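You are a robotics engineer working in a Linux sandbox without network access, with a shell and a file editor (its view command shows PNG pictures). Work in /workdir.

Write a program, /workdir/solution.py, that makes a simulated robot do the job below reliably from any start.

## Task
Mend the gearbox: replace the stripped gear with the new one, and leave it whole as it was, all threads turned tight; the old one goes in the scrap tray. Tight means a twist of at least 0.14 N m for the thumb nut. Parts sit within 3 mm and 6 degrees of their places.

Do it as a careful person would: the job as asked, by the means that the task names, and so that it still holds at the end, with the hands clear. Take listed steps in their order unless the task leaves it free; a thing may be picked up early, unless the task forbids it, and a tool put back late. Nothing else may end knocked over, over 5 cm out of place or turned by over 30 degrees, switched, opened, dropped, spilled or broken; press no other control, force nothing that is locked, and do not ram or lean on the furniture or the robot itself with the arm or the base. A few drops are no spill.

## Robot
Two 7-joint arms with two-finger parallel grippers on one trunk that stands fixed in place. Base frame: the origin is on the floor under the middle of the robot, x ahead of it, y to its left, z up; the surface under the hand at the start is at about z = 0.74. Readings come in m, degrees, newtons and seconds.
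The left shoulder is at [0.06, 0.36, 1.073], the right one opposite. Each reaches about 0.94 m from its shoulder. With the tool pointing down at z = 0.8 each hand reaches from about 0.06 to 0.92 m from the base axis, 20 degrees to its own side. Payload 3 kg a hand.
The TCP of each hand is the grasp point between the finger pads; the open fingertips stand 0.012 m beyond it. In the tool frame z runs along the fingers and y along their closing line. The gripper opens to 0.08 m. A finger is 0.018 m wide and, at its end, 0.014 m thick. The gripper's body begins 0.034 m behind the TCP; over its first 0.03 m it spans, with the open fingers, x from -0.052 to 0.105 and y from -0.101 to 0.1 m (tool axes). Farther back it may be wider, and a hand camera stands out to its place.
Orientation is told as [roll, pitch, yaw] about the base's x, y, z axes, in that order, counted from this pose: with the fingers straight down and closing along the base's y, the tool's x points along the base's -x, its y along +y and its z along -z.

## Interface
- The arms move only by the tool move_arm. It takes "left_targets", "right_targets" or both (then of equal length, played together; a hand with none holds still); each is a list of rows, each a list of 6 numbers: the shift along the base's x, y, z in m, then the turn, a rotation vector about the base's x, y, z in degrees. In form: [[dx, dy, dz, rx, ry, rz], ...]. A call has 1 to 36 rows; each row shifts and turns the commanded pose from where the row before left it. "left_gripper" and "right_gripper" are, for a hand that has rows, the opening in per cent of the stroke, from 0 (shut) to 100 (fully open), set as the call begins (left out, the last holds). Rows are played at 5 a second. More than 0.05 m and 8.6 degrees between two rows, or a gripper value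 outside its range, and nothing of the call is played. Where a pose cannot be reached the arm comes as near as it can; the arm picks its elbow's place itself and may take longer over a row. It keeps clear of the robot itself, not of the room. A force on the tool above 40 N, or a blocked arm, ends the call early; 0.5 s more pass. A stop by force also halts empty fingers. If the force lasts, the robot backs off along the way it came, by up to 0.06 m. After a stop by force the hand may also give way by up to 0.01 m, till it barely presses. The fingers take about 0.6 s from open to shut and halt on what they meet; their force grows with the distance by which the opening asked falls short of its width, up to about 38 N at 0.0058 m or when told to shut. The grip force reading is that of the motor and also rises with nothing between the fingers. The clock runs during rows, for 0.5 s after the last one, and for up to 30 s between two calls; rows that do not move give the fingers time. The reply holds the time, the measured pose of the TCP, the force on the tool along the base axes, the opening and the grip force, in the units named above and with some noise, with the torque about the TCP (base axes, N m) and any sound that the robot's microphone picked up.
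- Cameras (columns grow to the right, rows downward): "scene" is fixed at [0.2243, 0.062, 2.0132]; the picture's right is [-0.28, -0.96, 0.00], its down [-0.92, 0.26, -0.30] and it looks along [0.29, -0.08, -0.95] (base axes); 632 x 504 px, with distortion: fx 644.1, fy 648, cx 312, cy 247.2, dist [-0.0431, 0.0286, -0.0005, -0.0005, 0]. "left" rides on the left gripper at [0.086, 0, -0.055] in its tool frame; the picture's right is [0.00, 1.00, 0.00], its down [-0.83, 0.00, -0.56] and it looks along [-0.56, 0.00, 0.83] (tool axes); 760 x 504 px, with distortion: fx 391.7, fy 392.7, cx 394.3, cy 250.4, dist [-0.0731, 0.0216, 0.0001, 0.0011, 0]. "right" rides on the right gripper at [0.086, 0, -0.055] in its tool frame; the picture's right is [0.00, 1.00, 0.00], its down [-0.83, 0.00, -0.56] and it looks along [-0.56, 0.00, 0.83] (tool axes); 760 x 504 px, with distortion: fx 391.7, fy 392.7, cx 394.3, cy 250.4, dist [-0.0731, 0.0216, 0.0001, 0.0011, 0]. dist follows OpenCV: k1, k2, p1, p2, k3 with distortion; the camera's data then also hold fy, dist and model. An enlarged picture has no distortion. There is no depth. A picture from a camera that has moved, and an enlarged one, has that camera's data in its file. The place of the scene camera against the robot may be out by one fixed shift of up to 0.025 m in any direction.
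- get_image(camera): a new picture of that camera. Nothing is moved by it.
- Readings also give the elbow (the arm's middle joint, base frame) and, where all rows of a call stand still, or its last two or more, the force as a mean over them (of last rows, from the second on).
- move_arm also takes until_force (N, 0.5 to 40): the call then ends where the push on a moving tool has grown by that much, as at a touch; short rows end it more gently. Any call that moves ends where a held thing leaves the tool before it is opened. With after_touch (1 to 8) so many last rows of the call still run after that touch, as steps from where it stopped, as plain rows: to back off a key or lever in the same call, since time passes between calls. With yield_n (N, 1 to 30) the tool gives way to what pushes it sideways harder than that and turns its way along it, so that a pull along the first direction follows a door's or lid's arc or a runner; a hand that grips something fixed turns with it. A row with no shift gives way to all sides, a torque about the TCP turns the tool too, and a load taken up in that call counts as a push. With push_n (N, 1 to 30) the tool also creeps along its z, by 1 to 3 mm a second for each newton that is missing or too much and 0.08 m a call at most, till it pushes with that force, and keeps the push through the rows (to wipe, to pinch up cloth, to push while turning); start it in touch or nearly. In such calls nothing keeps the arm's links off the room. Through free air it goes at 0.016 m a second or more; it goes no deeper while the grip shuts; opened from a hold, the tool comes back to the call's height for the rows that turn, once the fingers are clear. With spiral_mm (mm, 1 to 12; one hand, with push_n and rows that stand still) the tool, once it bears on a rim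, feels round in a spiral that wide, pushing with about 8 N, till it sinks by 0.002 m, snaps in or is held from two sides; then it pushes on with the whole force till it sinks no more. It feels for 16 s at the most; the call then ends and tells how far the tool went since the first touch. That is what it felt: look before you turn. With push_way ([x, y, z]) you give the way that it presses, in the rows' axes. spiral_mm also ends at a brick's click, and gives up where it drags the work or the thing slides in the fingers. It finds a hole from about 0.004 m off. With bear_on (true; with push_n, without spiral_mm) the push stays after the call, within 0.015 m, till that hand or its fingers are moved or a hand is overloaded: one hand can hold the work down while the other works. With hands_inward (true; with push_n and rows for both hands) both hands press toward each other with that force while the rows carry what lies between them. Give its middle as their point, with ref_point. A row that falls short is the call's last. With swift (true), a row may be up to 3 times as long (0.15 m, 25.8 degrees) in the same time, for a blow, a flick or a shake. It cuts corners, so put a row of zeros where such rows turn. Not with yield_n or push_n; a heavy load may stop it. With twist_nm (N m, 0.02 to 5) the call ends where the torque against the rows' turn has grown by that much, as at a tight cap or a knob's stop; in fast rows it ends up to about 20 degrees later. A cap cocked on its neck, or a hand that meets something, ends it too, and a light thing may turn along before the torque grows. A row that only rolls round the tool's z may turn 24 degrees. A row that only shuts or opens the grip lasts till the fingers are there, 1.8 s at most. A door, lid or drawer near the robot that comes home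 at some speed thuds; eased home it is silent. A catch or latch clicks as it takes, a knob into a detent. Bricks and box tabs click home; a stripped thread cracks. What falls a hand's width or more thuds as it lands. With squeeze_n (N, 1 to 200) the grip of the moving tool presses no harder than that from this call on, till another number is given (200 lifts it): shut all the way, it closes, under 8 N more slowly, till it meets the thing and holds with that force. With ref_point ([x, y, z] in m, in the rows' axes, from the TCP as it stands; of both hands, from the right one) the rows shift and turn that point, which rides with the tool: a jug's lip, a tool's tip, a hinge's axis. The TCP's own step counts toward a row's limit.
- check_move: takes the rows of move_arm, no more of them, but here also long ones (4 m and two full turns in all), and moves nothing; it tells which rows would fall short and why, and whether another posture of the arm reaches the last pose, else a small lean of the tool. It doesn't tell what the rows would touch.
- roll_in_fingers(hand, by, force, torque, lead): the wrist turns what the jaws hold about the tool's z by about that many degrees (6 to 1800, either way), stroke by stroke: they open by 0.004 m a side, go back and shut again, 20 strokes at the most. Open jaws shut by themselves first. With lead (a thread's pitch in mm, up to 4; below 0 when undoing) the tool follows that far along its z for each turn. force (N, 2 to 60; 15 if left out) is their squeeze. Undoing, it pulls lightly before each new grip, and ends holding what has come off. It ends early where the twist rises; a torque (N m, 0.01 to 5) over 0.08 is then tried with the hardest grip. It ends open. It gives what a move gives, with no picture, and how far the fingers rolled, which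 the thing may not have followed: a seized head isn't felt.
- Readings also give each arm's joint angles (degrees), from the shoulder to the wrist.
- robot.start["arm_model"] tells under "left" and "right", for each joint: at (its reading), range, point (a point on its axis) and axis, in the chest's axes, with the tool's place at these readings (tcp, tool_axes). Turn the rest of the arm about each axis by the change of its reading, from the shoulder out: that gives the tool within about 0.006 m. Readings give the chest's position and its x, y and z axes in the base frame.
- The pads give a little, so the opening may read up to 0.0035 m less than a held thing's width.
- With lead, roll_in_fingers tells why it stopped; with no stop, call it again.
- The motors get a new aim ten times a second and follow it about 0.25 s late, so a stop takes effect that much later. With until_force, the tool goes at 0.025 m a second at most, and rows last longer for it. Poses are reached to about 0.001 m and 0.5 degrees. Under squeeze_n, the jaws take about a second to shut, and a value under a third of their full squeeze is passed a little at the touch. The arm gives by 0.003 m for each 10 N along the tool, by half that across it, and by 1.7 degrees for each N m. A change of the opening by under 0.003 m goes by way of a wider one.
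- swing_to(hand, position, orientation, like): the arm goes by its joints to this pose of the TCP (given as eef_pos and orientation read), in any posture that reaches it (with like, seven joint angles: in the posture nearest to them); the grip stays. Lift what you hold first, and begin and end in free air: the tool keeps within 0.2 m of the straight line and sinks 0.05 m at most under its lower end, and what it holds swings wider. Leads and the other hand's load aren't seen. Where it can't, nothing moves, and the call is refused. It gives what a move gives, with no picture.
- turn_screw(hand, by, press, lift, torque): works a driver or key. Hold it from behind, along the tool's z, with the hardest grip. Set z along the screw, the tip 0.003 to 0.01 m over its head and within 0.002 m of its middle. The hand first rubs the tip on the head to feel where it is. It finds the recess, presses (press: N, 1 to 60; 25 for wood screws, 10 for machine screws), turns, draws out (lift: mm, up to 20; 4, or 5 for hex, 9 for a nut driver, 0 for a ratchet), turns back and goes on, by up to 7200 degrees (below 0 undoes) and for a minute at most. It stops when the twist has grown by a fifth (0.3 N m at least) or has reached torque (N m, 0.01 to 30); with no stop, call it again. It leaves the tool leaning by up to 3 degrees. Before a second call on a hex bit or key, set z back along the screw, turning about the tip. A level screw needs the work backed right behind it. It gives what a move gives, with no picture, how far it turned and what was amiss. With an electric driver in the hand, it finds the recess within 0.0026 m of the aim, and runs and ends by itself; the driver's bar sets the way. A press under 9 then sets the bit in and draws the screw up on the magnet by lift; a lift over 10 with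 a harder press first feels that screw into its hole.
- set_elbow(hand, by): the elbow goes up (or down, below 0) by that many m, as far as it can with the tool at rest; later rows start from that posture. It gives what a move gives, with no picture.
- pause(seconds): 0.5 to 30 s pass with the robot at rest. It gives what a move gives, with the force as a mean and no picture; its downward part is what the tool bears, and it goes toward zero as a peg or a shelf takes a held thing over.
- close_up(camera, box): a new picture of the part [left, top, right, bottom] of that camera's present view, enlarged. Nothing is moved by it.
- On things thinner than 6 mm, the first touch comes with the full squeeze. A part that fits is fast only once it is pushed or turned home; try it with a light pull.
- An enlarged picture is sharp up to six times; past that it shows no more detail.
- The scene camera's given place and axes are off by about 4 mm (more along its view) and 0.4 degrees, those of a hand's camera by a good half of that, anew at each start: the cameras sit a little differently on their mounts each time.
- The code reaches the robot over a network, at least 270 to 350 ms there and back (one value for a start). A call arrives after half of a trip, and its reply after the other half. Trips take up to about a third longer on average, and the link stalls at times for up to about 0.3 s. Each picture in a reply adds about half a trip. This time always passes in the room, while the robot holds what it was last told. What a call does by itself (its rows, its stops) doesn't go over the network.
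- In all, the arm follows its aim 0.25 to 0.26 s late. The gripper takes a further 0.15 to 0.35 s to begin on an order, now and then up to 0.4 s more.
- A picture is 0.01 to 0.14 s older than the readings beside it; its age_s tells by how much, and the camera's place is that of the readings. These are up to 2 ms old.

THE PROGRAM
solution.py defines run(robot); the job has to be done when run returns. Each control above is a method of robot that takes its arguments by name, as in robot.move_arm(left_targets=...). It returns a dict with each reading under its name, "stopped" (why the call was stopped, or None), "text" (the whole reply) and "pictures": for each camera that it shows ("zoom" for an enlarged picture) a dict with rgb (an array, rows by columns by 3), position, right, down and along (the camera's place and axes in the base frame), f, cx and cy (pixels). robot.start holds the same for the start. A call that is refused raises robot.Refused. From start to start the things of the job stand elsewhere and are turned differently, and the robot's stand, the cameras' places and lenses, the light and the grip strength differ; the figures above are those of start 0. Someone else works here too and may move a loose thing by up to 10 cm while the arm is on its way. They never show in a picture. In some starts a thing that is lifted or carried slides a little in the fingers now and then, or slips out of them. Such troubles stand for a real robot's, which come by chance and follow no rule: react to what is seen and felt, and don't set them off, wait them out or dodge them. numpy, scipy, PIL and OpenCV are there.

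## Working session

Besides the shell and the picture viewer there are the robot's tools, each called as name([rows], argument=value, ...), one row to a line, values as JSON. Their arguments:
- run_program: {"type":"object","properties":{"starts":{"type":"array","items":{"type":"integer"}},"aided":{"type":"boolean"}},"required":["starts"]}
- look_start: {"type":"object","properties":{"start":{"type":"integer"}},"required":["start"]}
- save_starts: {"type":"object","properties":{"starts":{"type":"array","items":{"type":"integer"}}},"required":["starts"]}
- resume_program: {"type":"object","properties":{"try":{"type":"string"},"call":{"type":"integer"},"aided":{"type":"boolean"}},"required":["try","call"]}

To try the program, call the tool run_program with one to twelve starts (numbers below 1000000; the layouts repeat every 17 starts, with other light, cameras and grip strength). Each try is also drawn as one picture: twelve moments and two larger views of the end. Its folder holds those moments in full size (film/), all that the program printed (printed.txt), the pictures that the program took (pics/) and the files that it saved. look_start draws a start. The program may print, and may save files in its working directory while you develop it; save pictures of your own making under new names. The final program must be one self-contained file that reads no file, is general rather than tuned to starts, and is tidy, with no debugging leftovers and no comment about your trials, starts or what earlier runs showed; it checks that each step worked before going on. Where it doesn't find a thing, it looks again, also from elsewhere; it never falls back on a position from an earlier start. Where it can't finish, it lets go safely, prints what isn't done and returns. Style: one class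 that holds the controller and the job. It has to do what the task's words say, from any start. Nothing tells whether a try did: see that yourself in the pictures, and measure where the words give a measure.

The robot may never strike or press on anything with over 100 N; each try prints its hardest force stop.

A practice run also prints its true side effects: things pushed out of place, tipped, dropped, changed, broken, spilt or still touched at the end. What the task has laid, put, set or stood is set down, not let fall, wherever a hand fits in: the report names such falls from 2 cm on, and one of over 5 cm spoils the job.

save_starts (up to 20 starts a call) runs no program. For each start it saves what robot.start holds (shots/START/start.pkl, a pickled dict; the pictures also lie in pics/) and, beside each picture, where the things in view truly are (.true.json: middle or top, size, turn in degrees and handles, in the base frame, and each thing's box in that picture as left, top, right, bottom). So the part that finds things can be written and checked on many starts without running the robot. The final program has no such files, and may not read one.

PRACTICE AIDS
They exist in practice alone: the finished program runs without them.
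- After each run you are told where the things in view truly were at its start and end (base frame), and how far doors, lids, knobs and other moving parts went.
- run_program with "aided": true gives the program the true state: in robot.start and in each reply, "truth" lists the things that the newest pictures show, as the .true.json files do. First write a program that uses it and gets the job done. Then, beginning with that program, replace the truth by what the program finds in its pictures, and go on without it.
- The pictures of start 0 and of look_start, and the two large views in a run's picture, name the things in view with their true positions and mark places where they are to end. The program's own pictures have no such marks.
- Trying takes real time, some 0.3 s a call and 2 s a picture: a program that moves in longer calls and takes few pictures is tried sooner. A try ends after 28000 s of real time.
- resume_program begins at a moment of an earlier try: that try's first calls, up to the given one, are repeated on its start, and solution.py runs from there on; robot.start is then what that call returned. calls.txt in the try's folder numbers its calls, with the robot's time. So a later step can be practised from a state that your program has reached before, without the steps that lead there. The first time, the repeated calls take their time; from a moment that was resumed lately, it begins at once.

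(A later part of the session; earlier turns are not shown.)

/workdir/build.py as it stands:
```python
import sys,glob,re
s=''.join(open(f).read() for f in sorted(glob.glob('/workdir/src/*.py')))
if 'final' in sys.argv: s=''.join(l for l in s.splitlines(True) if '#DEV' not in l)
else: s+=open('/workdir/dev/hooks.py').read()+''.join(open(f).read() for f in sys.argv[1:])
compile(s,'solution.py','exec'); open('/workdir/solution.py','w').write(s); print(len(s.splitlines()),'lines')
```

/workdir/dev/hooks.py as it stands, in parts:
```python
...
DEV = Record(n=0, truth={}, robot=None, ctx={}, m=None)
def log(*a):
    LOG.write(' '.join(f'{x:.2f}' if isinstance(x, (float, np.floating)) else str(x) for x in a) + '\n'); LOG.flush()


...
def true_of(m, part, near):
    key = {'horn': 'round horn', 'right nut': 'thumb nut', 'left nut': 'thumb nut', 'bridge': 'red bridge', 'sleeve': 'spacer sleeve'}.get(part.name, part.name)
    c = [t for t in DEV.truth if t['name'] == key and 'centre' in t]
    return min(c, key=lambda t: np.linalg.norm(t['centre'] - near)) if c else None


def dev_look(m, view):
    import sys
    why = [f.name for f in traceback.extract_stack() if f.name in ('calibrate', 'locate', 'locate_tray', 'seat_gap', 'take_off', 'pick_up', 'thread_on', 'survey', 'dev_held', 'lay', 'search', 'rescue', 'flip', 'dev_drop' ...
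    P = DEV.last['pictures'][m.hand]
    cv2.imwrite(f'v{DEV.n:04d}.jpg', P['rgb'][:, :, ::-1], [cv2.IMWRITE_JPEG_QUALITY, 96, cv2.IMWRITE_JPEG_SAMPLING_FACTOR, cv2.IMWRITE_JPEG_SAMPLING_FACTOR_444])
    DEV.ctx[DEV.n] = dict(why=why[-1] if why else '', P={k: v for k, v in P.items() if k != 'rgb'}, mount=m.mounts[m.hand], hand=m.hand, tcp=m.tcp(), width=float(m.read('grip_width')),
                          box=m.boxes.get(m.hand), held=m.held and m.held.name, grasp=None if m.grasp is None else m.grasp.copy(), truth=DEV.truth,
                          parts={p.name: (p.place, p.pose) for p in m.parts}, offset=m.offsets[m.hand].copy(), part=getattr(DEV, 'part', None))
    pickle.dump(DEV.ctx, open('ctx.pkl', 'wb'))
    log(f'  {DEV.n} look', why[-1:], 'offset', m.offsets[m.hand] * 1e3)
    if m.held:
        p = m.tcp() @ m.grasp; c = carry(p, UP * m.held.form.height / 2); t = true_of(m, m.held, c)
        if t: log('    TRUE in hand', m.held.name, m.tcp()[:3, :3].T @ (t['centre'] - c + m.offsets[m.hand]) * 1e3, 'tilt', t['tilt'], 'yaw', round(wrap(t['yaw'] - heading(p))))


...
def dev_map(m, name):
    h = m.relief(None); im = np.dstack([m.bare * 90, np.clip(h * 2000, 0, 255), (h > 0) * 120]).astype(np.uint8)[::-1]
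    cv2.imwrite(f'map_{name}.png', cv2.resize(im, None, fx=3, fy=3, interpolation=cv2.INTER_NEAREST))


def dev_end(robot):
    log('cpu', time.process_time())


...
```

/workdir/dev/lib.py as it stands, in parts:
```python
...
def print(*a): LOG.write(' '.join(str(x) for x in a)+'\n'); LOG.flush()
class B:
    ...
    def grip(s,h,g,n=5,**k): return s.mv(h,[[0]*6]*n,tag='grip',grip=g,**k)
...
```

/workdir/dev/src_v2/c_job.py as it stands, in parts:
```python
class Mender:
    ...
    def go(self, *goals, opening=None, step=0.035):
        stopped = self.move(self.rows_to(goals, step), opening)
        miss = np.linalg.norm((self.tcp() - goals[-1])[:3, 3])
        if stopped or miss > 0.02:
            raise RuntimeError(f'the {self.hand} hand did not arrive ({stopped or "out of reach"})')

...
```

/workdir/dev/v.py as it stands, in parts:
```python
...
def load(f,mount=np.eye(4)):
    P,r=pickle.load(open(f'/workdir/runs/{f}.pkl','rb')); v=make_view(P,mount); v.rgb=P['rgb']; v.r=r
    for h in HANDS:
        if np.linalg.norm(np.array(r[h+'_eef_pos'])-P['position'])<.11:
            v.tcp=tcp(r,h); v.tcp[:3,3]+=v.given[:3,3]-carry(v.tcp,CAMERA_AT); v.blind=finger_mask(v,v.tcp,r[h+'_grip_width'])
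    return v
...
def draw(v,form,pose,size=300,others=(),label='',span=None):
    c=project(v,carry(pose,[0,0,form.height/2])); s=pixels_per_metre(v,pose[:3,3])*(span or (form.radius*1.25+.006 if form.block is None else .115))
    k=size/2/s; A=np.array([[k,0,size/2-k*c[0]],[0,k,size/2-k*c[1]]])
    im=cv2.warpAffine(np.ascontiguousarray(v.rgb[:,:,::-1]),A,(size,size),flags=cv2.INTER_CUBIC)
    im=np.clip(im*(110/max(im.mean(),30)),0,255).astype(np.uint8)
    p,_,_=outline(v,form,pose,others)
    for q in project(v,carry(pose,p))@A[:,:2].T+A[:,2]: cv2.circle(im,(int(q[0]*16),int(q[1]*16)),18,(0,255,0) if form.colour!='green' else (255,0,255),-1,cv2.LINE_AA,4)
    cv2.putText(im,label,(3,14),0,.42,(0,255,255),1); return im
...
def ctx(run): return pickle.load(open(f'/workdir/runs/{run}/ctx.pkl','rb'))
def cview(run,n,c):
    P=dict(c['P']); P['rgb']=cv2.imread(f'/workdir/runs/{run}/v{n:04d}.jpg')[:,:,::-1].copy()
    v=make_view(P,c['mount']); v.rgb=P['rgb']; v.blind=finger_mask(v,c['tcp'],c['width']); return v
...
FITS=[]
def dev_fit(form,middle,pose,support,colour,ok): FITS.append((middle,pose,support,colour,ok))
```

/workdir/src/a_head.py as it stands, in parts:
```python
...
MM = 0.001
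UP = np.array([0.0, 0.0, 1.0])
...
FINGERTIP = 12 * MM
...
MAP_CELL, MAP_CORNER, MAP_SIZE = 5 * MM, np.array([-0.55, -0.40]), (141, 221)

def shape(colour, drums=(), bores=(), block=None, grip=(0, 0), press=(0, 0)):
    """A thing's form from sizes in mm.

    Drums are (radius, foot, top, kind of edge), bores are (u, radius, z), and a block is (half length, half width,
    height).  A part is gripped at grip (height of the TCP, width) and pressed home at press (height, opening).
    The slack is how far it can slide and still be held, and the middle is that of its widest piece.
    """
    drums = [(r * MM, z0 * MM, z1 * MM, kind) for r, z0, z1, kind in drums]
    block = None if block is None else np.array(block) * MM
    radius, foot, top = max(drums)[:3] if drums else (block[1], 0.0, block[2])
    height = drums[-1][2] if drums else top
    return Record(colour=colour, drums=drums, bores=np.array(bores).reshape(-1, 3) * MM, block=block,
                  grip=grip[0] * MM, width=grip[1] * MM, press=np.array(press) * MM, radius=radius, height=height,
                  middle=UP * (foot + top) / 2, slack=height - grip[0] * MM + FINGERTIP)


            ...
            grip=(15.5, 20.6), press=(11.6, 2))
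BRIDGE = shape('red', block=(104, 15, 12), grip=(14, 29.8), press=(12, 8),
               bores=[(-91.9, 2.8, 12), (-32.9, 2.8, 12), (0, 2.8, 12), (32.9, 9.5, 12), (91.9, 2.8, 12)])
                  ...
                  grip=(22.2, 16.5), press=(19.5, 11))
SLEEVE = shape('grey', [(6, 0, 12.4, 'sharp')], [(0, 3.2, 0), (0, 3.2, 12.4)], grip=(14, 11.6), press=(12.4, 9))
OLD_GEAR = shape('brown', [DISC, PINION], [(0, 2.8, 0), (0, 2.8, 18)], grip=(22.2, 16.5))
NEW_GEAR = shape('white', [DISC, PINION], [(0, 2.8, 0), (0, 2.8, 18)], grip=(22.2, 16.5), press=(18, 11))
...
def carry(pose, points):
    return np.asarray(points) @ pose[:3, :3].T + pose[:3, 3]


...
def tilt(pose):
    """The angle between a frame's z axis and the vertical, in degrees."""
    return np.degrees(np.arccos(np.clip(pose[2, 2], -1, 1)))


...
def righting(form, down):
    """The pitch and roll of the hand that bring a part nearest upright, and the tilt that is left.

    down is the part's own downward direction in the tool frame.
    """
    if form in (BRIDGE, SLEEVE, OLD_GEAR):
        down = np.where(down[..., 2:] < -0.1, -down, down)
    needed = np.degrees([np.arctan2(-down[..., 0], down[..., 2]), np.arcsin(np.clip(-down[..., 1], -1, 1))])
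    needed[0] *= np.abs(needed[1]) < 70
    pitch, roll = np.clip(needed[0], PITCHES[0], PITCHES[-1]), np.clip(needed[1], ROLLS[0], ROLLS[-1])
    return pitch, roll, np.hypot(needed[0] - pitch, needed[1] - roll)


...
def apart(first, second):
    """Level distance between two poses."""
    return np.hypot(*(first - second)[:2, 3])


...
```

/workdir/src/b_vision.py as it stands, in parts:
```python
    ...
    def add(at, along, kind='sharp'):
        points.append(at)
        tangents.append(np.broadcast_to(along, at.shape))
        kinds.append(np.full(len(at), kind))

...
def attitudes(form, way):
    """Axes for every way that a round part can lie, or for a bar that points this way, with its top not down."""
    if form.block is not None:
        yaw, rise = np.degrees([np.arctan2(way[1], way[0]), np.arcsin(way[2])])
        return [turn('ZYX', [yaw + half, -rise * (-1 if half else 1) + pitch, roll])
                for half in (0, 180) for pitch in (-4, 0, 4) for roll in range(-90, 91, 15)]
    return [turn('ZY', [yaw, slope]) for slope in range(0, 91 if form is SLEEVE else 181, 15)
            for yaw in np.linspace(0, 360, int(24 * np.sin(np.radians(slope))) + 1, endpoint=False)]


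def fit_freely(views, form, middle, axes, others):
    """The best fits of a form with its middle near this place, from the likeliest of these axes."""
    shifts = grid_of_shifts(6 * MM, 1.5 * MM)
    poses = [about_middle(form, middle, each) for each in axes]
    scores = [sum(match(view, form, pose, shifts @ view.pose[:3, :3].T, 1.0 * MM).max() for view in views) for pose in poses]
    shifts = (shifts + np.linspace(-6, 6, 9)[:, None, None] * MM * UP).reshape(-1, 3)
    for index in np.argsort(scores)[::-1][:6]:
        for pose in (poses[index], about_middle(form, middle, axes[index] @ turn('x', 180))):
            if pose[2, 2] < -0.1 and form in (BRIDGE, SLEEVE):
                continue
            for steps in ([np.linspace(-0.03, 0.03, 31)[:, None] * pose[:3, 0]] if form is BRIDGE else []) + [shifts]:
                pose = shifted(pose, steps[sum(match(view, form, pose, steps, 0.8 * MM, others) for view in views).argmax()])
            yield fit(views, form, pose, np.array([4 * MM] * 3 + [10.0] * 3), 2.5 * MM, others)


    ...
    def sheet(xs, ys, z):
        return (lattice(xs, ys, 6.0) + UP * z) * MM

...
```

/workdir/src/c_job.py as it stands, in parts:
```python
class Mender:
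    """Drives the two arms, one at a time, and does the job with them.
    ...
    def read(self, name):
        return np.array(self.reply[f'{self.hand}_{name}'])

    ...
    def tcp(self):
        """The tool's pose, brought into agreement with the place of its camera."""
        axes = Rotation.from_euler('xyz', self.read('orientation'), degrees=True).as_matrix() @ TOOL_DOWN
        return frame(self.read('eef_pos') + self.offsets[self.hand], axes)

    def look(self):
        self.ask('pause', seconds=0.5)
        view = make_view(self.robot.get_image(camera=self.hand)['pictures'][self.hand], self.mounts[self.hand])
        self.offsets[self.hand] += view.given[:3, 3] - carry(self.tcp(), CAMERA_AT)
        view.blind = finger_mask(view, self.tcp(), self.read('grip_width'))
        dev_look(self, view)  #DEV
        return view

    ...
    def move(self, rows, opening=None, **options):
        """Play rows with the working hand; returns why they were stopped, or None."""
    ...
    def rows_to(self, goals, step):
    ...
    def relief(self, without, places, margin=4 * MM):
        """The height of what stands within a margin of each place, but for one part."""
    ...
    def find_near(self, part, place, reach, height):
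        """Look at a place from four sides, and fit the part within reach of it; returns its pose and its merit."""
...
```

```bash
cd /workdir && python - <<'E'
s=open('src/a_head.py').read()
s=s.replace("grip=(0, 0), press=(0, 0)):","grip=(0, 0), press=(0, 0), reversible=False):")
s=s.replace("middle=UP * (foot + top) / 2, slack=height - grip[0] * MM + FINGERTIP)","middle=UP * (foot + top) / 2, slack=height - grip[0] * MM + FINGERTIP, reversible=reversible)")
s=s.replace("grip=(14, 29.8), press=(12, 8),","grip=(14, 29.8), press=(12, 8), reversible=True,")
s=s.replace("[(0, 3.2, 0), (0, 3.2, 12.4)], grip=(14, 11.6), press=(12.4, 9))","[(0, 3.2, 0), (0, 3.2, 12.4)],\n               grip=(14, 11.6), press=(12.4, 9), reversible=True)")
s=s.replace("if form in (BRIDGE, SLEEVE, OLD_GEAR):","if form.reversible or form is OLD_GEAR:")
open('src/a_head.py','w').write(s)
s=open('src/b_vision.py').read()
s=s.replace("and form in (BRIDGE, SLEEVE):","and form.reversible:").replace("91 if form is SLEEVE else 181","91 if form.reversible else 181")
open('src/b_vision.py','w').write(s)
s=open('dev/hooks.py').read()
s=s.replace("('calibrate', 'locate', 'locate_tray', 'seat_gap', 'take_off', 'pick_up', 'thread_on', 'survey', 'dev_held', 'lay', 'search', 'rescue', 'flip', 'dev_drop')","('calibrate', 'locate', 'locate_tray', 'take_off', 'pick_up', 'thread_on', 'survey', 'dev_held', 'lay', 'find_near', 'rescue', 'turn_over', 'dev_drop')")
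s=s.replace("part=getattr(DEV, 'part', None))","part=getattr(DEV, 'part', None), tray=m.tray)")
s=s.replace("h = m.relief(None);","pickle.dump((m.map_frame, m.cells, m.bare, m.ground), open('map.pkl', 'wb')); h = m.relief(None, m.cells);")
s=s.replace("def dev_end(robot):",'''def dev_fit(*a): pass


def dev_found(m, part, place, reach, pose, merit):
    c = place if pose is None else carry(pose, UP * part.form.height / 2)
    ns = sorted(DEV.ctx)[-4:]
    ts = [t for n in ns for t in DEV.ctx[n]['truth']]
    DEV.truth, keep = ts, DEV.truth
    t = true_of(m, part, c); DEV.truth = keep
    DEV.ctx[ns[-1]]['found'] = dict(ns=ns, place=place, reach=reach, pose=pose, merit=merit)
    pickle.dump(DEV.ctx, open('ctx.pkl', 'wb'))
    I = np.linalg.inv(m.box)
    log('FOUND', ns[-1], part.name, 'merit', merit, 'at', carry(I, c) * 1e3, 'tilt', None if pose is None else tilt(pose), '| true', t and carry(I, t['centre']) * 1e3, t and t['tilt'])


def dev_handover(m, goal):
    log('handover miss', (np.linalg.inv(goal) @ m.tcp())[:3, 3] * 1e3)
    m.held = None; keep = m.offsets[m.hand].copy(); m.look(); m.offsets[m.hand] = keep


def dev_end(robot):''')
open('dev/hooks.py','w').write(s)
E
cat > dev/f.py <<'E'
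exec(open('/workdir/dev/v.py').read())
exec(''.join(l for l in open('/workdir/src/c_job.py') if '#DEV' not in l))
import os
def mender(run,c):
    m=Mender(Record(start={})); m.hand=c['hand']; m.boxes={c['hand']:c['box']}; m.tray=c.get('tray')
    for p in m.parts: p.place,p.pose=c['parts'][p.name]
    f=f'/workdir/runs/{run}/map.pkl'
    if os.path.exists(f): m.map_frame,m.cells,m.bare,m.ground=pickle.load(open(f,'rb'))
    else: m.map_frame=m.box; m.ground=np.zeros(MAP_SIZE)
    return m
def offline(run,C,ns,name,place,reach):
    m=mender(run,C[ns[-1]]); part=[p for p in m.parts if p.name==name][0]
    views=iter([cview(run,n,C[n]) for n in ns]); V=[]
    m.use=lambda h:None; m.best_hand=lambda p:(0,0); m.tcp=lambda:np.eye(4); m.spin=lambda *a:1.
    def look_at(*a):
        v=next(views,None)
        if v is not None: V.append(v)
        return v
    m.look_at=look_at
    global find_fallen
    ff=find_fallen
    find_fallen=lambda vs,*a: ff([v for v in vs if v is not None],*a)
    FITS.clear()
    try: pose,merit=m.find_near(part,place,reach,0)
    finally: find_fallen=ff
    return m,part,V,pose,merit
E
cat > dev/t14.py <<'E'
exec(open('/workdir/dev/f.py').read())
run='016_start3'; C=ctx(run); G={}
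for n,c in C.items():
    if c.get('tag')=='drop': G.setdefault(c['part'],[]).append(n)
ims=[]
for name,ns in G.items():
    t=C[ns[0]]['true']; t0=time.time()
    m,part,V,pose,merit=offline(run,C,ns,name,np.array(t['centre'])+[.02,.01,0],.12)
    print(name,'%.1fs'%(time.time()-t0),round(merit,2),None if pose is None else ((carry(pose,UP*part.form.height/2)-t['centre'])*1e3,round(tilt(pose))),t['tilt'])
    for mid,p,s,col,ok in sorted(FITS,key=lambda f:-f[3]*(f[2]-.4).sum())[:40:3]: print('    ',((carry(p,UP*part.form.height/2)-t['centre'])*1e3).round(),round(tilt(p)),'share %.2f ev %.1f col %.2f'%(s.mean(),col*(s-.4).sum(),col),ok)
    if pose is not None: ims+=[draw(v,part.form,pose,220,label=name,span=.04 if part.form.block is None else None) for v in V]
sheet(ims,6)
E
python dev/t14.py
```

```text
horn 6.0s 0.8 (array([-0.04, -0.13, -0.98]), 177) 180
     [-0. -0. -1.] 177 share 0.80 ev 121.0 col 1.00 True
     [-0. -0. -1.] 176 share 0.78 ev 114.5 col 1.00 True
     [-0. -0. -1.] 4 share 0.80 ev 95.4 col 1.00 True
     [-0. -0. -0.] 3 share 0.76 ev 86.3 col 1.00 True
right nut 12.6s 0.7 (array([ 0.72, -0.35, -0.63]), 179) 180
     [ 1. -0. -1.] 179 share 0.70 ev 107.0 col 0.99 True
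     [ 1. -0. -0.] 178 share 0.68 ev 100.3 col 0.99 True
     [ 1. -0. -3.] 1 share 0.72 ev 87.7 col 0.99 True
     [ 1. -0. -3.] 0 share 0.71 ev 84.9 col 0.99 True
     [-6. 94. 69.] 134 share 0.46 ev 4.6 col 0.57 False
     [-7. 94. 71.] 106 share 0.42 ev 2.1 col 0.58 True
     [-5. 93. 67.] 46 share 0.49 ev 1.6 col 0.21 False
     [-6. 91. 71.] 73 share 0.40 ev 0.1 col 0.32 False
left nut 6.9s 0.91 (array([-0.2 , -0.47, -1.16]), 1) 0
     [-0. -0. -1.] 1 share 0.91 ev 141.4 col 1.00 True
     [-0. -0. -1.] 1 share 0.89 ev 137.3 col 1.00 True
     [-0. -0.  1.] 179 share 0.63 ev 84.4 col 1.00 True
     [-0. -0.  1.] 179 share 0.62 ev 78.6 col 1.00 True
bridge 5.2s 0.83 (array([-0.08, -0.7 , -1.24]), 10) 11
     [-0. -1. -1.] 10 share 0.86 ev 320.8 col 0.97 True
     [-0. -1. -1.] 10 share 0.86 ev 317.7 col 0.97 True
output gear 20.5s 0.5 (array([ 1.25, -0.92, -0.71]), 58) 55
     [ 1. -1. -1.] 58 share 0.55 ev 47.7 col 0.92 True
     [ 25.   1. -16.] 123 share 0.62 ev 38.7 col 0.91 False
     [ 11. -41. -55.] 74 share 0.65 ev 14.1 col 0.92 False
     [ 15.  -0. -38.] 76 share 0.47 ev 8.7 col 0.89 False
     [ 11. -41. -49.] 59 share 0.48 ev 4.0 col 0.95 False
     [ 34.   1. -12.] 103 share 0.42 ev 3.0 col 0.81 False
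     [ 12. -43. -47.] 45 share 0.43 ev 1.5 col 0.93 False
     [ 10. -16. -49.] 134 share 0.41 ev 0.8 col 0.86 False
     [ -7. -25. -66.] 120 share 0.38 ev -2.2 col 0.96 False
     [ 22.  -0. -28.] 45 share 0.37 ev -3.9 col 0.95 False
     [ -6. -34. -66.] 135 share 0.31 ev -9.5 col 0.94 False
     [ 2. -3. -2.] 42 share 0.35 ev -16.6 col 0.93 True
     [ 13. -21. -30.] 92 share 0.28 ev -24.0 col 0.91 False
     [ 13. -34. -32.] 90 share 0.27 ev -24.9 col 0.93 False
sleeve 11.0s 0.29 (array([ 10.92,  35.75, -11.75]), 68) 16
     [-34. -61.   1.] 74 share 0.49 ev 12.8 col 0.75 False
     [-32. -63.   2.] 61 share 0.47 ev 7.8 col 0.60 False
     [-32. -63.   1.] 68 share 0.46 ev 6.8 col 0.60 False
     [ 11.  39. -15.] 74 share 0.44 ev 4.3 col 0.80 True
     [-74. -35. -15.] 57 share 0.46 ev 3.7 col 0.32 True
     [  9.  36. -11.] 98 share 0.40 ev 0.0 col 0.57 True
     [-88. -32. -20.] 93 share 0.39 ev -0.9 col 0.46 True
     [-88. -32. -15.] 88 share 0.38 ev -2.3 col 0.47 False
     [-88. -32. -16.] 94 share 0.37 ev -3.2 col 0.48 True
     [  9.  35. -11.] 85 share 0.35 ev -4.8 col 0.55 True
     [  9.  35. -11.] 95 share 0.33 ev -6.5 col 0.55 True
stripped gear 14.5s 0.63 (array([ 0.04, -0.48, -1.5 ]), 7) 8
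     [ 0. -0. -1.] 7 share 0.71 ev 49.5 col 0.89 True
     [-0. -0. -1.] 6 share 0.68 ev 44.5 col 0.89 True
     [  2.  -1. -11.] 170 share 0.61 ev 33.6 col 0.89 True
     [ 2.  0. -9.] 174 share 0.54 ev 23.0 col 0.90 True
     [ 13.  37. -34.] 75 share 0.52 ev 12.0 col 0.79 False
     [ 18.  40. -33.] 67 share 0.48 ev 8.9 col 0.83 False
     [ 15.  40. -31.] 92 share 0.42 ev 2.1 col 0.81 False
     [  6.  37. -38.] 92 share 0.40 ev 0.2 col 0.75 False
     [  6. -16. -43.] 150 share 0.00 ev -0.3 col 0.63 False
     [  6. -15. -43.] 165 share 0.00 ev -0.3 col 0.65 False
     [  4. -13. -34.] 15 share 0.00 ev -0.3 col 0.77 False
     [  3. -11. -35.] 45 share 0.00 ev -0.3 col 0.79 False
     [-21.   6.  26.] 28 share 0.39 ev -0.7 col 0.74 False
     [-24.  11.  17.] 152 share 0.37 ev -3.9 col 0.71 False
```

View /workdir/pics/m.png

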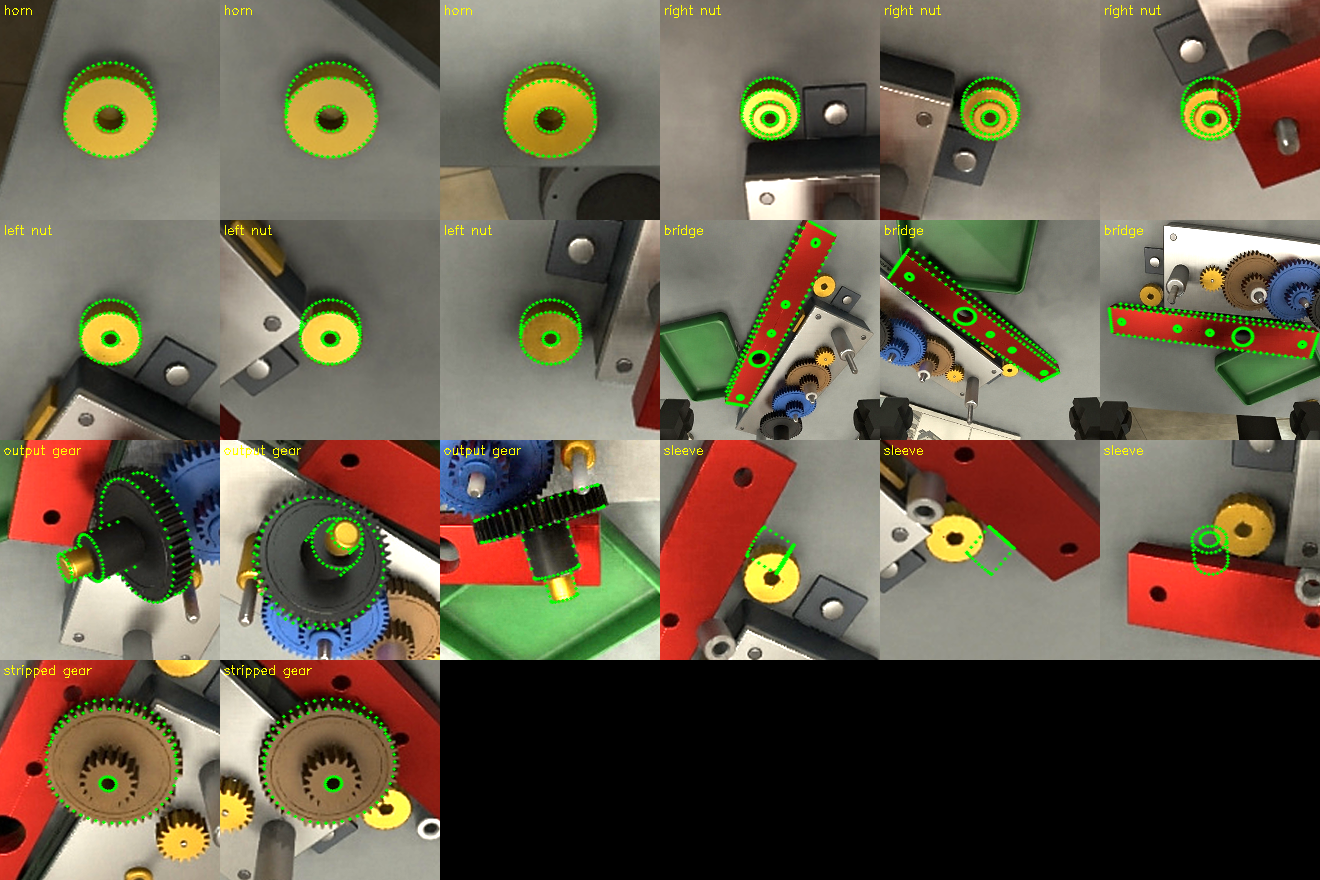

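```bash
cd /workdir && cat > dev/drop.py <<'E'

# ---- experiment: let parts fall near the gearbox, and leave the rest to the program
RNG = np.random.default_rng(int(time.time() * 1000) % 100000)
DROPPED = set()
_cv = dev_convey
def dev_convey(m, poses):
    _cv(m, poses)
    part = m.held
    near = [apart(p, m.box @ part.seat) < 0.09 for p in poses]
    key = (part.name, near[0])
    if m.askew or key in DROPPED or not (near[0] or near[-1]) or len(poses) < 8 or RNG.random() > CHANCE: return
    DROPPED.add(key)
    k = int(RNG.choice(np.flatnonzero(near)))
    m.go(*poses[:k + 1:2], poses[k], step=0.03)
    m.held = None
    at = carry(np.linalg.inv(m.box), m.tcp()[:3, 3]) * 1e3
    m.move(m.rows_to(poses[k + 1:k + 7:2] or [poses[k]], 0.03), float(m.read('grip_width')) + 4 * MM)
    part.pose, part.place = m.tcp() @ m.grasp, 'lost'
    log('DROP', part.name, at)
    raise RuntimeError('let fall')
CHANCE = 0.5
E
python build.py dev/drop.py
```

```text
1775 lines
```

run_program(starts=[3,15], aided=true)

```text
start 3: the program ran to its end; ended at 433 s after 182 calls; force stops 0; side effects: none; picture: runs/019_start3/film.png
truly, at the start (base frame, m): new gear middle [0.628, -0.137, 0.749], turned -129.0 degrees; spacer sleeve middle [0.782, 0.082, 0.796], turned -103.0 degrees; blue gear middle [0.775, 0.049, 0.792], turned -103.0 degrees; output gear middle [0.768, 0.017, 0.81], turned -103.0 degrees; red bridge middle [0.775, 0.049, 0.81], turned -103.0 degrees; thumb nut middle [0.795, 0.139, 0.822], turned -103.0 degrees; thumb nut middle [0.755, -0.04, 0.822], turned -103.0 degrees; round horn middle [0.768, 0.017, 0.826], turned -103.0 degrees; stripped gear middle [0.782, 0.082, 0.781], turned -103.0 degrees; scrap tray top [0.669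, 0.057, 0.744], turned 116.0 degrees; lithium cell middle [0.538, -0.298, 0.778], turned -103.0 degrees; lithium cell middle [0.577, -0.307, 0.778], turned -103.0 degrees; lithium cell middle [0.527, -0.345, 0.778], turned -103.0 degrees; lithium cell middle [0.616, -0.316, 0.778], turned -103.0 degrees; lithium cell middle [0.566, -0.354, 0.778], turned -103.0 degrees; lithium cell middle [0.655, -0.324, 0.778], turned -103.0 degrees
truly, at the end (base frame, m): new gear middle [0.628, -0.137, 0.749], turned -129.0 degrees; blue gear middle [0.775, 0.049, 0.792], turned -103.0 degrees; output gear middle [0.767, 0.017, 0.81], turned -103.0 degrees; red bridge middle [0.775, 0.049, 0.81], turned -103.0 degrees; thumb nut middle [0.795, 0.139, 0.822], turned -103.0 degrees; thumb nut middle [0.793, -0.113, 0.75], turned -96.0 degrees; round horn middle [0.602, -0.045, 0.746], turned -87.0 degrees; stripped gear middle [0.782, 0.082, 0.781], turned -103.0 degrees; scrap tray top [0.669, 0.057, 0.744], turned 116.0 degrees; lithium cell middle [0.527, -0.345, 0.778], turned -103.0 degrees; lithium cell middle [0.566, -0.354, 0.778], turned -103.0 degrees; lithium cell middle [0.538, -0.298, 0.778], turned -103.0 degrees; lithium cell middle [0.605, -0.362, 0.778], turned -103.0 degrees; lithium cell middle [0.577, -0.307, 0.778], turned -103.0 degrees; pack lid middle [0.497, -0.524, 0.749], turned -103.0 degrees; lithium cell middle [0.616, -0.316, 0.778], turned -103.0 degrees
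let fall; trying again
the right hand did not arrive (out of reach); trying again
the right hand did not arrive (out of reach); trying again
the right hand did not arrive (out of reach); trying again
the right hand did not arrive (out of reach); trying again
the right hand did not arrive (out of reach); trying again
the right hand did not arrive (out of reach); trying again
the right hand did not arrive (out of reach); trying again
the right hand did not arrive (out of reach); trying again
the right hand did not arrive (out of reach); trying again
the right hand did not arrive (out of reach); trying again
the right hand did not arrive (out of reach); trying again
the right hand did not arrive (out of reach); trying again
the right hand did not arrive (out of reach); trying again
the right hand did not arrive (out of reach); trying again
the right hand did not arrive (out of reach); trying again
the right hand did not arrive (out of reach); trying again
the right hand did not arrive (out of reach); trying again
the right hand did not arrive (out of reach); trying again
Stopped: the right nut could not be brought to the table. Not done: right nut to the table, left nut to the table, bridge to the table, output gear to the table, blue gear to the table, sleeve to the table, stripped gear to the tray, new gear to the seat, sleeve to the seat, blue gear to the seat, output gear to the seat, bridge to the seat, left nut to the seat, right nut to the seat, horn to the seat

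start 15: the program ran to its end; ended at 7818 s after 2199 calls; force stops 0; side effects: none; picture: runs/019_start15/film.png
truly, at the start (base frame, m): new gear middle [0.594, -0.117, 0.749], turned 169.0 degrees; blue gear middle [0.725, -0.051, 0.792], turned -103.0 degrees; output gear middle [0.718, -0.083, 0.81], turned -103.0 degrees; red bridge middle [0.725, -0.051, 0.81], turned -103.0 degrees; thumb nut middle [0.745, 0.039, 0.822], turned -103.0 degrees; thumb nut middle [0.705, -0.141, 0.822], turned -103.0 degrees; round horn middle [0.718, -0.083, 0.826], turned -103.0 degrees; stripped gear middle [0.732, -0.019, 0.781], turned -103.0 degrees; scrap tray top [0.609, 0.035, 0.744], turned -159.0 degrees; scrap tray middle [0.609, 0.035, 0.751], turned -159.0 degrees; lithium cell middle [0.488, -0.398, 0.778], turned -103.0 degrees; lithium cell middle [0.527, -0.407, 0.778], turned -103.0 degrees; lithium cell middle [0.566, -0.416, 0.778], turned -103.0 degrees; lithium cell middle [0.605, -0.425, 0.778], turned -103.0 degrees; lithium cell middle [0.477, -0.445, 0.778], turned -103.0 degrees; lithium cell middle [0.516, -0.454, 0.778], turned -103.0 degrees
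truly, at the end (base frame, m): new gear middle [0.737, -0.017, 0.815], turned 139.0 degrees; spacer sleeve middle [0.548, -0.062, 0.746], turned -87.0 degrees; blue gear middle [0.721, -0.247, 0.75], turned 158.0 degrees; output gear middle [0.653, -0.064, 0.758], turned -159.0 degrees; red bridge middle [0.801, -0.092, 0.746], turned -98.0 degrees; thumb nut middle [0.701, 0.116, 0.746], turned -93.0 degrees; thumb nut middle [0.63, -0.194, 0.746], turned -97.0 degrees; round horn middle [0.767, -0.102, 0.746], turned -121.0 degrees; stripped gear middle [0.608, 0.044, 0.753], turned 28.0 degrees; scrap tray top [0.607, 0.039, 0.744], turned -156.0 degrees; lithium cell middle [0.488, -0.398, 0.778], turned -103.0 degrees; lithium cell middle [0.477, -0.445, 0.778], turned -103.0 degrees; lithium cell middle [0.527, -0.407, 0.778], turned -103.0 degrees; lithium cell middle [0.516, -0.454, 0.778], turned -103.0 degrees; lithium cell middle [0.566, -0.416, 0.778], turned -103.0 degrees; lithium cell middle [0.555, -0.463, 0.778], turned -103.0 degrees
let fall; trying again
let fall; trying again
let fall; trying again
let fall; trying again
let fall; trying again
the fingers did not close on the stripped gear; trying again
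let fall; trying again
the new gear is nowhere to be seen; trying again
the new gear is nowhere to be seen; trying again
the new gear is nowhere to be seen; trying again
the new gear is nowhere to be seen; trying again
the new gear is nowhere to be seen; trying again
the new gear is nowhere to be seen; trying again
the new gear is nowhere to be seen; trying again
the new gear is nowhere to be seen; trying again
the new gear is nowhere to be seen; trying again
the new gear is nowhere to be seen; trying again
the new gear is nowhere to be seen; trying again
the new gear is nowhere to be seen; trying again
the new gear is nowhere to be seen; trying again
the new gear is nowhere to be seen; trying again
the new gear is nowhere to be seen; trying again
the new gear is nowhere to be seen; trying again
the new gear is nowhere to be seen; trying again
the new gear is nowhere to be seen; trying again
the new gear is nowhere to be seen; trying again
Stopped: the new gear could not be brought to the seat. Not done: new gear to the seat, sleeve to the seat, blue gear to the seat, output gear to the seat, bridge to the seat, left nut to the seat, right nut to the seat, horn to the seat
```

```bash
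cd /workdir; grep -A14 -m1 'DROP' runs/019_start3/log.txt | cut -c1-220; echo; grep -v '^  [0-9]\|^steady\|^convey\|TRUE in' runs/019_start15/log.txt | cut -c1-200 | head -130
```

```text
DROP right nut [110.29  19.78 109.99]
TROUBLE let fall
  102 216.8 r1 gripper=42.8 [158.8  42.3  52.3] y99.1 j-65 F[0 0 0] T0.0 w34.4 g0 
  103 218.5 r4  [159.4  43.3 142.2] y99.0 j-66 F[0 0 0] T-0.03 w34.4 g0 
== right nut lost -> table
  104 222.1 r14 gripper=100 [143.4  59.8 138.2] y-151.4 j-174 F[0 0 1] T-0.01 w79.7 g0 
  105 223.4 r0 seconds=0.5 [143.3  59.9 138.4] y-151.7 j-174 F[ 0 -1  0] T-0.03 w79.7 g0 
  106 look ['find_near'] offset [ 0.67 -0.24 -0.6 ]
  107 227.0 r11 gripper=100 [175.   60.  138.9] y123.5 j-92 F[0 0 0] T0.0 w79.7 g0 
  108 228.4 r0 seconds=0.5 [174.8  59.9 139. ] y123.8 j-92 F[ 0 -1  0] T-0.01 w79.7 g0 
  109 look ['find_near'] offset [ 0.7   0.36 -0.6 ]
  110 232.2 r12 gripper=100 [175.   24.9 141.1] y33.4 j-2 F[ 1  0 -1] T0.0 w79.7 g0 
  111 233.6 r0 seconds=0.5 [174.9  24.9 141. ] y33.7 j-2 F[ 1  0 -1] T0.02 w79.7 g0 
  112 look ['find_near'] offset [ 1.01  0.26 -0.65]
  113 237.4 r11 gripper=100 [143.8  21.9 139.5] y-51.8 j79 F[0 0 1] T-0.03 w79.7 g0 

calibrated left [-1.33 -2.   -4.14] [724.76 -50.43 738.1 ] -102.67 [0.1  0.1  0.15 0.23 0.15 0.13 0.6  0.26 0.23 0.13 0.29 0.26 0.09]
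calibrated right [1.13 2.66 2.87] [724.09 -51.74 740.19] -102.69 [0.12 0.12 0.06 0.15 0.11 0.07 0.3  0.1  0.26 0.16 0.2  0.15]
== horn seat -> table
roomiest horn 37.60 37.37 lean 0.30 spin 57.21
DROP horn [ 31.45  48.39 109.06]
TROUBLE let fall
== horn lost -> table
FOUND 60 horn merit 0.84 at [38.73 63.98  6.4 ] tilt 2.25 | true [38.16 63.85  5.81] 0
== right nut seat -> table
roomiest right nut 26.18 26.18 lean 0.20 spin 2.14
lay right nut 0.90
== left nut seat -> table
roomiest left nut 25.87 25.87 lean 0.10 spin 7.30
lay left nut 0.80
== bridge seat -> table
roomiest bridge 74.15 74.15 lean 0.00 spin 8.71
DROP bridge [10.89 70.04 81.56]
TROUBLE let fall
== bridge lost -> table
FOUND 194 bridge merit 0.83 at [23.58 83.77  5.8 ] tilt 0.78 | true [22.37 83.88  5.81] 0
FOUND 207 bridge merit 0.81 at [23.56 83.54  5.55] tilt 1.23 | true [22.37 83.88  5.81] 0
== output gear seat -> table
roomiest output gear 59.16 59.16 lean 0.10 spin 90.50
DROP output gear [ 30.79 -60.52 102.76]
TROUBLE let fall
== output gear lost -> table
FOUND 230 output gear merit 0.39 at [ 28.32 -67.21  17.57] tilt 2.28 | true [ 27.58 -66.66  17.81] 0
FOUND 242 output gear merit 0.36 at [ 28.29 -67.21  17.84] tilt 1.70 | true [ 27.58 -66.66  17.81] 0
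FOUND 254 output gear merit 0.37 at [ 28.45 -67.28  17.22] tilt 1.98 | true [ 27.58 -66.66  17.81] 0
FOUND 266 output gear merit 0.00 at [-19.81 145.9    0.  ] tilt None | true [ 27.58 -66.66  17.81] 0
FOUND 280 output gear merit 0.51 at [ 26.58 -67.4   19.27] tilt 1.67 | true [ 28.99 -67.03  19.9 ] 0
FOUND 292 output gear merit 0.40 at [ 28.79 -68.09  16.91] tilt 2.15 | true [ 28.99 -67.03  19.9 ] 0
== blue gear seat -> table
roomiest blue gear 86.02 86.02 lean 0.10 spin 1.50
DROP blue gear [ 30.66   0.28 111.71]
TROUBLE let fall
== blue gear lost -> table
FOUND 319 blue gear merit 0.63 at [114.54 -85.9   14.94] tilt 13.60 | true [113.75 -85.18  15.81] 14
FOUND 331 blue gear merit 0.58 at [114.47 -86.47  15.15] tilt 14.55 | true [113.75 -85.18  15.81] 14
== blue gear astray -> table
roomiest blue gear 1.37 1.37 lean 0.00 spin 51.81
plan blue gear [160   0   0   0   0] lift 0.00 width 16.50 down [-0.25 -0.    0.97] left 0.00
roomiest blue gear 86.13 86.13 lean 14.45 spin 6.93
lay blue gear -0.49
== blue gear lost -> table
FOUND 355 blue gear merit 0.56 at [192.05  39.56   9.56] tilt 1.70 | true [191.16  39.89   9.81] 0
== sleeve seat -> table
roomiest sleeve 42.32 42.32 lean 0.20 spin 3.06
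lay sleeve 0.10
== stripped gear seat -> tray
tray [0.53 3.51]
roomiest stripped gear 0.15 0.15 lean 0.00 spin 7.35
DROP stripped gear [-36.3  -61.31  62.21]
TROUBLE let fall
== stripped gear lost -> tray
FOUND 394 stripped gear merit 0.64 at [-30.93 -57.89  19.61] tilt 28.87 | true [-31.89 -57.5   18.81] 30
FOUND 406 stripped gear merit 0.60 at [-31.   -57.63  19.26] tilt 28.74 | true [-31.89 -57.5   18.81] 30
== stripped gear astray -> tray
tray [-0.4   0.33]
roomiest stripped gear 41.93 39.81 lean 14.00 spin 49.68
plan stripped gear [210 -14   0   0   0] lift 0.00 width 16.50 down [-0.37 -0.08  0.92] left 0.00
TROUBLE the fingers did not close on the stripped gear
== stripped gear lost -> tray
FOUND 429 stripped gear merit 0.51 at [-35.96 -57.97   8.84] tilt 0.46 | true [-36.98 -57.63   8.81] 0
== stripped gear table -> tray
tray [-1.88  3.75]
roomiest stripped gear 62.66 2.62 lean 0.00 spin 131.12
plan stripped gear [150   0   0   0   0] lift 0.00 width 16.50 down [0. 0. 1.] left 0.00
locate stripped gear 0 0.01 0.49 [-0.32 -0.12]
roomiest stripped gear 60.47 2.43 lean 0.00 spin 121.34
plan stripped gear [150   0   0   0   0] lift 0.00 width 16.50 down [0. 0. 1.] left 0.00
refine stripped gear 0.50 [-0.21  0.7 ]
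roomiest stripped gear 0.13 0.13 lean 0.00 spin 6.51
lay stripped gear 0.00
tray [ 0.08 -0.07]
check_tray 1.04
== new gear table -> seat
roomiest new gear 0.05 0.05 lean 0.00 spin 2.25
plan new gear [200   0   0   0   0] lift 0.00 width 16.50 down [0. 0. 1.] left 0.00
locate new gear 0 0.01 0.47 [-1.12 -2.04]
roomiest new gear 0.05 0.05 lean 0.00 spin 2.48
plan new gear [200   0   0   0   0] lift 0.00 width 16.50 down [0. 0. 1.] left 0.00
refine new gear 0.55 [-0.39 -1.62]
DROP new gear [-19.58 -16.91 105.81]
TROUBLE let fall
== new gear lost -> seat
FOUND 478 new gear merit 0.00 at [-32.58   0.76   0.  ] tilt None | true [-36.73   4.96  74.81] 41
FOUND 490 new gear merit 0.00 at [-32.58   0.76   0.  ] tilt None | true [-36.73   4.96  74.81] 41
FOUND 504 new gear merit 0.00 at [-241.16   65.93    2.09] tilt None | true [-35.3    4.61  76.9 ] 41
FOUND 516 new gear merit 0.00 at [-192.89 -148.71    0.  ] tilt None | true [-35.3    4.61  76.9 ] 41
FOUND 528 new gear merit 0.00 at [  17.12 -214.23    0.  ] tilt None | true [-35.3    4.61  76.9 ] 41
FOUND 542 new gear merit 0.00 at [177.46 -64.69  -2.09] tilt None | true [-36.73   4.96  74.81] 41
FOUND 554 new gear merit 0.00 at [129.12 149.94   0.  ] tilt None | true [-36.73   4.96  74.81] 41
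TROUBLE the new gear is nowhere to be seen
== new gear lost -> seat
FOUND 567 new gear merit 0.00 at [-32.58   0.76   0.  ] tilt None | true [-36.73   4.96  74.81] 41
FOUND 579 new gear merit 0.00 at [-32.58   0.76   0.  ] tilt None | true [-36.73   4.96  74.81] 41
FOUND 593 new gear merit 0.00 at [-241.16   65.93    2.09] tilt None | true [-35.3    4.61  76.9 ] 41
FOUND 605 new gear merit 0.00 at [-192.89 -148.71    0.  ] tilt None | true [-35.3    4.61  76.9 ] 41
FOUND 617 new gear merit 0.00 at [  17.12 -214.23    0.  ] tilt None | true [-35.3    4.61  76.9 ] 41
FOUND 630 new gear merit 0.00 at [177.46 -64.69  -2.09] tilt None | true [-36.73   4.96  74.81] 41
FOUND 642 new gear merit 0.31 at [-20.17   4.84  85.86] tilt 60.09 | true [-36.73   4.96  74.81] 41
FOUND 654 new gear merit 0.00 at [-16.04   6.17   0.  ] tilt None | true [-36.73   4.96  74.81] 41
TROUBLE the new gear is nowhere to be seen
== new gear lost -> seat
FOUND 668 new gear merit 0.21 at [ 65.78 144.85  26.54] tilt 42.83 | true [-36.73   4.96  74.81] 41
FOUND 681 new gear merit 0.00 at [-32.58   0.76   0.  ] tilt None | true [-36.73   4.96  74.81] 41
FOUND 694 new gear merit 0.00 at [-241.16   65.93    2.09] tilt None | true [-35.3    4.61  76.9 ] 41
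FOUND 706 new gear merit 0.00 at [-192.89 -148.71    0.  ] tilt None | true [-35.3    4.61  76.9 ] 41
FOUND 718 new gear merit 0.19 at [ 19.96 -38.35  22.36] tilt 120.81 | true [-35.3    4.61  76.9 ] 41
FOUND 731 new gear merit 0.00 at [177.46 -64.69  -2.09] tilt None | true [-36.73   4.96  74.81] 41
FOUND 743 new gear merit 0.00 at [129.12 149.94   0.  ] tilt None | true [-36.73   4.96  74.81] 41
TROUBLE the new gear is nowhere to be seen
== new gear lost -> seat
FOUND 756 new gear merit 0.00 at [-32.58   0.76   0.  ] tilt None | true [-36.73   4.96  74.81] 41
FOUND 768 new gear merit 0.00 at [-32.58   0.76   0.  ] tilt None | true [-36.73   4.96  74.81] 41
FOUND 782 new gear merit 0.00 at [-241.16   65.93    2.09] tilt None | true [-35.3    4.61  76.9 ] 41
FOUND 794 new gear merit 0.00 at [-192.89 -148.71    0.  ] tilt None | true [-35.3    4.61  76.9 ] 41
FOUND 806 new gear merit 0.00 at [  17.12 -214.23    0.  ] tilt None | true [-35.3    4.61  76.9 ] 41
FOUND 820 new gear merit 0.00 at [177.46 -64.69  -2.09] tilt None | true [-36.73   4.96  74.81] 41
FOUND 832 new gear merit 0.27 at [-14.63  17.16  88.85] tilt 59.04 | true [-36.73   4.96  74.81] 41
FOUND 844 new gear merit 0.00 at [-11.43  14.3    0.  ] tilt None | true [-36.73   4.96  74.81] 41
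TROUBLE the new gear is nowhere to be seen
== new gear lost -> seat
FOUND 857 new gear merit 0.00 at [-32.58   0.76   0.  ] tilt None | true [-36.73   4.96  74.81] 41
FOUND 869 new gear merit 0.00 at [-32.58   0.76   0.  ] tilt None | true [-36.73   4.96  74.81] 41
FOUND 882 new gear merit 0.00 at [-241.16   65.93    2.09] tilt None | true [-35.3    4.61  76.9 ] 41
FOUND 894 new gear merit 0.00 at [-192.89 -148.71    0.  ] tilt None | true [-35.3    4.61  76.9 ] 41
FOUND 906 new gear merit 0.16 at [ 20.69 -38.22  22.42] tilt 121.33 | true [-35.3    4.61  76.9 ] 41
FOUND 919 new gear merit 0.00 at [177.46 -64.69  -2.09] tilt None | true [-36.73   4.96  74.81] 41
```

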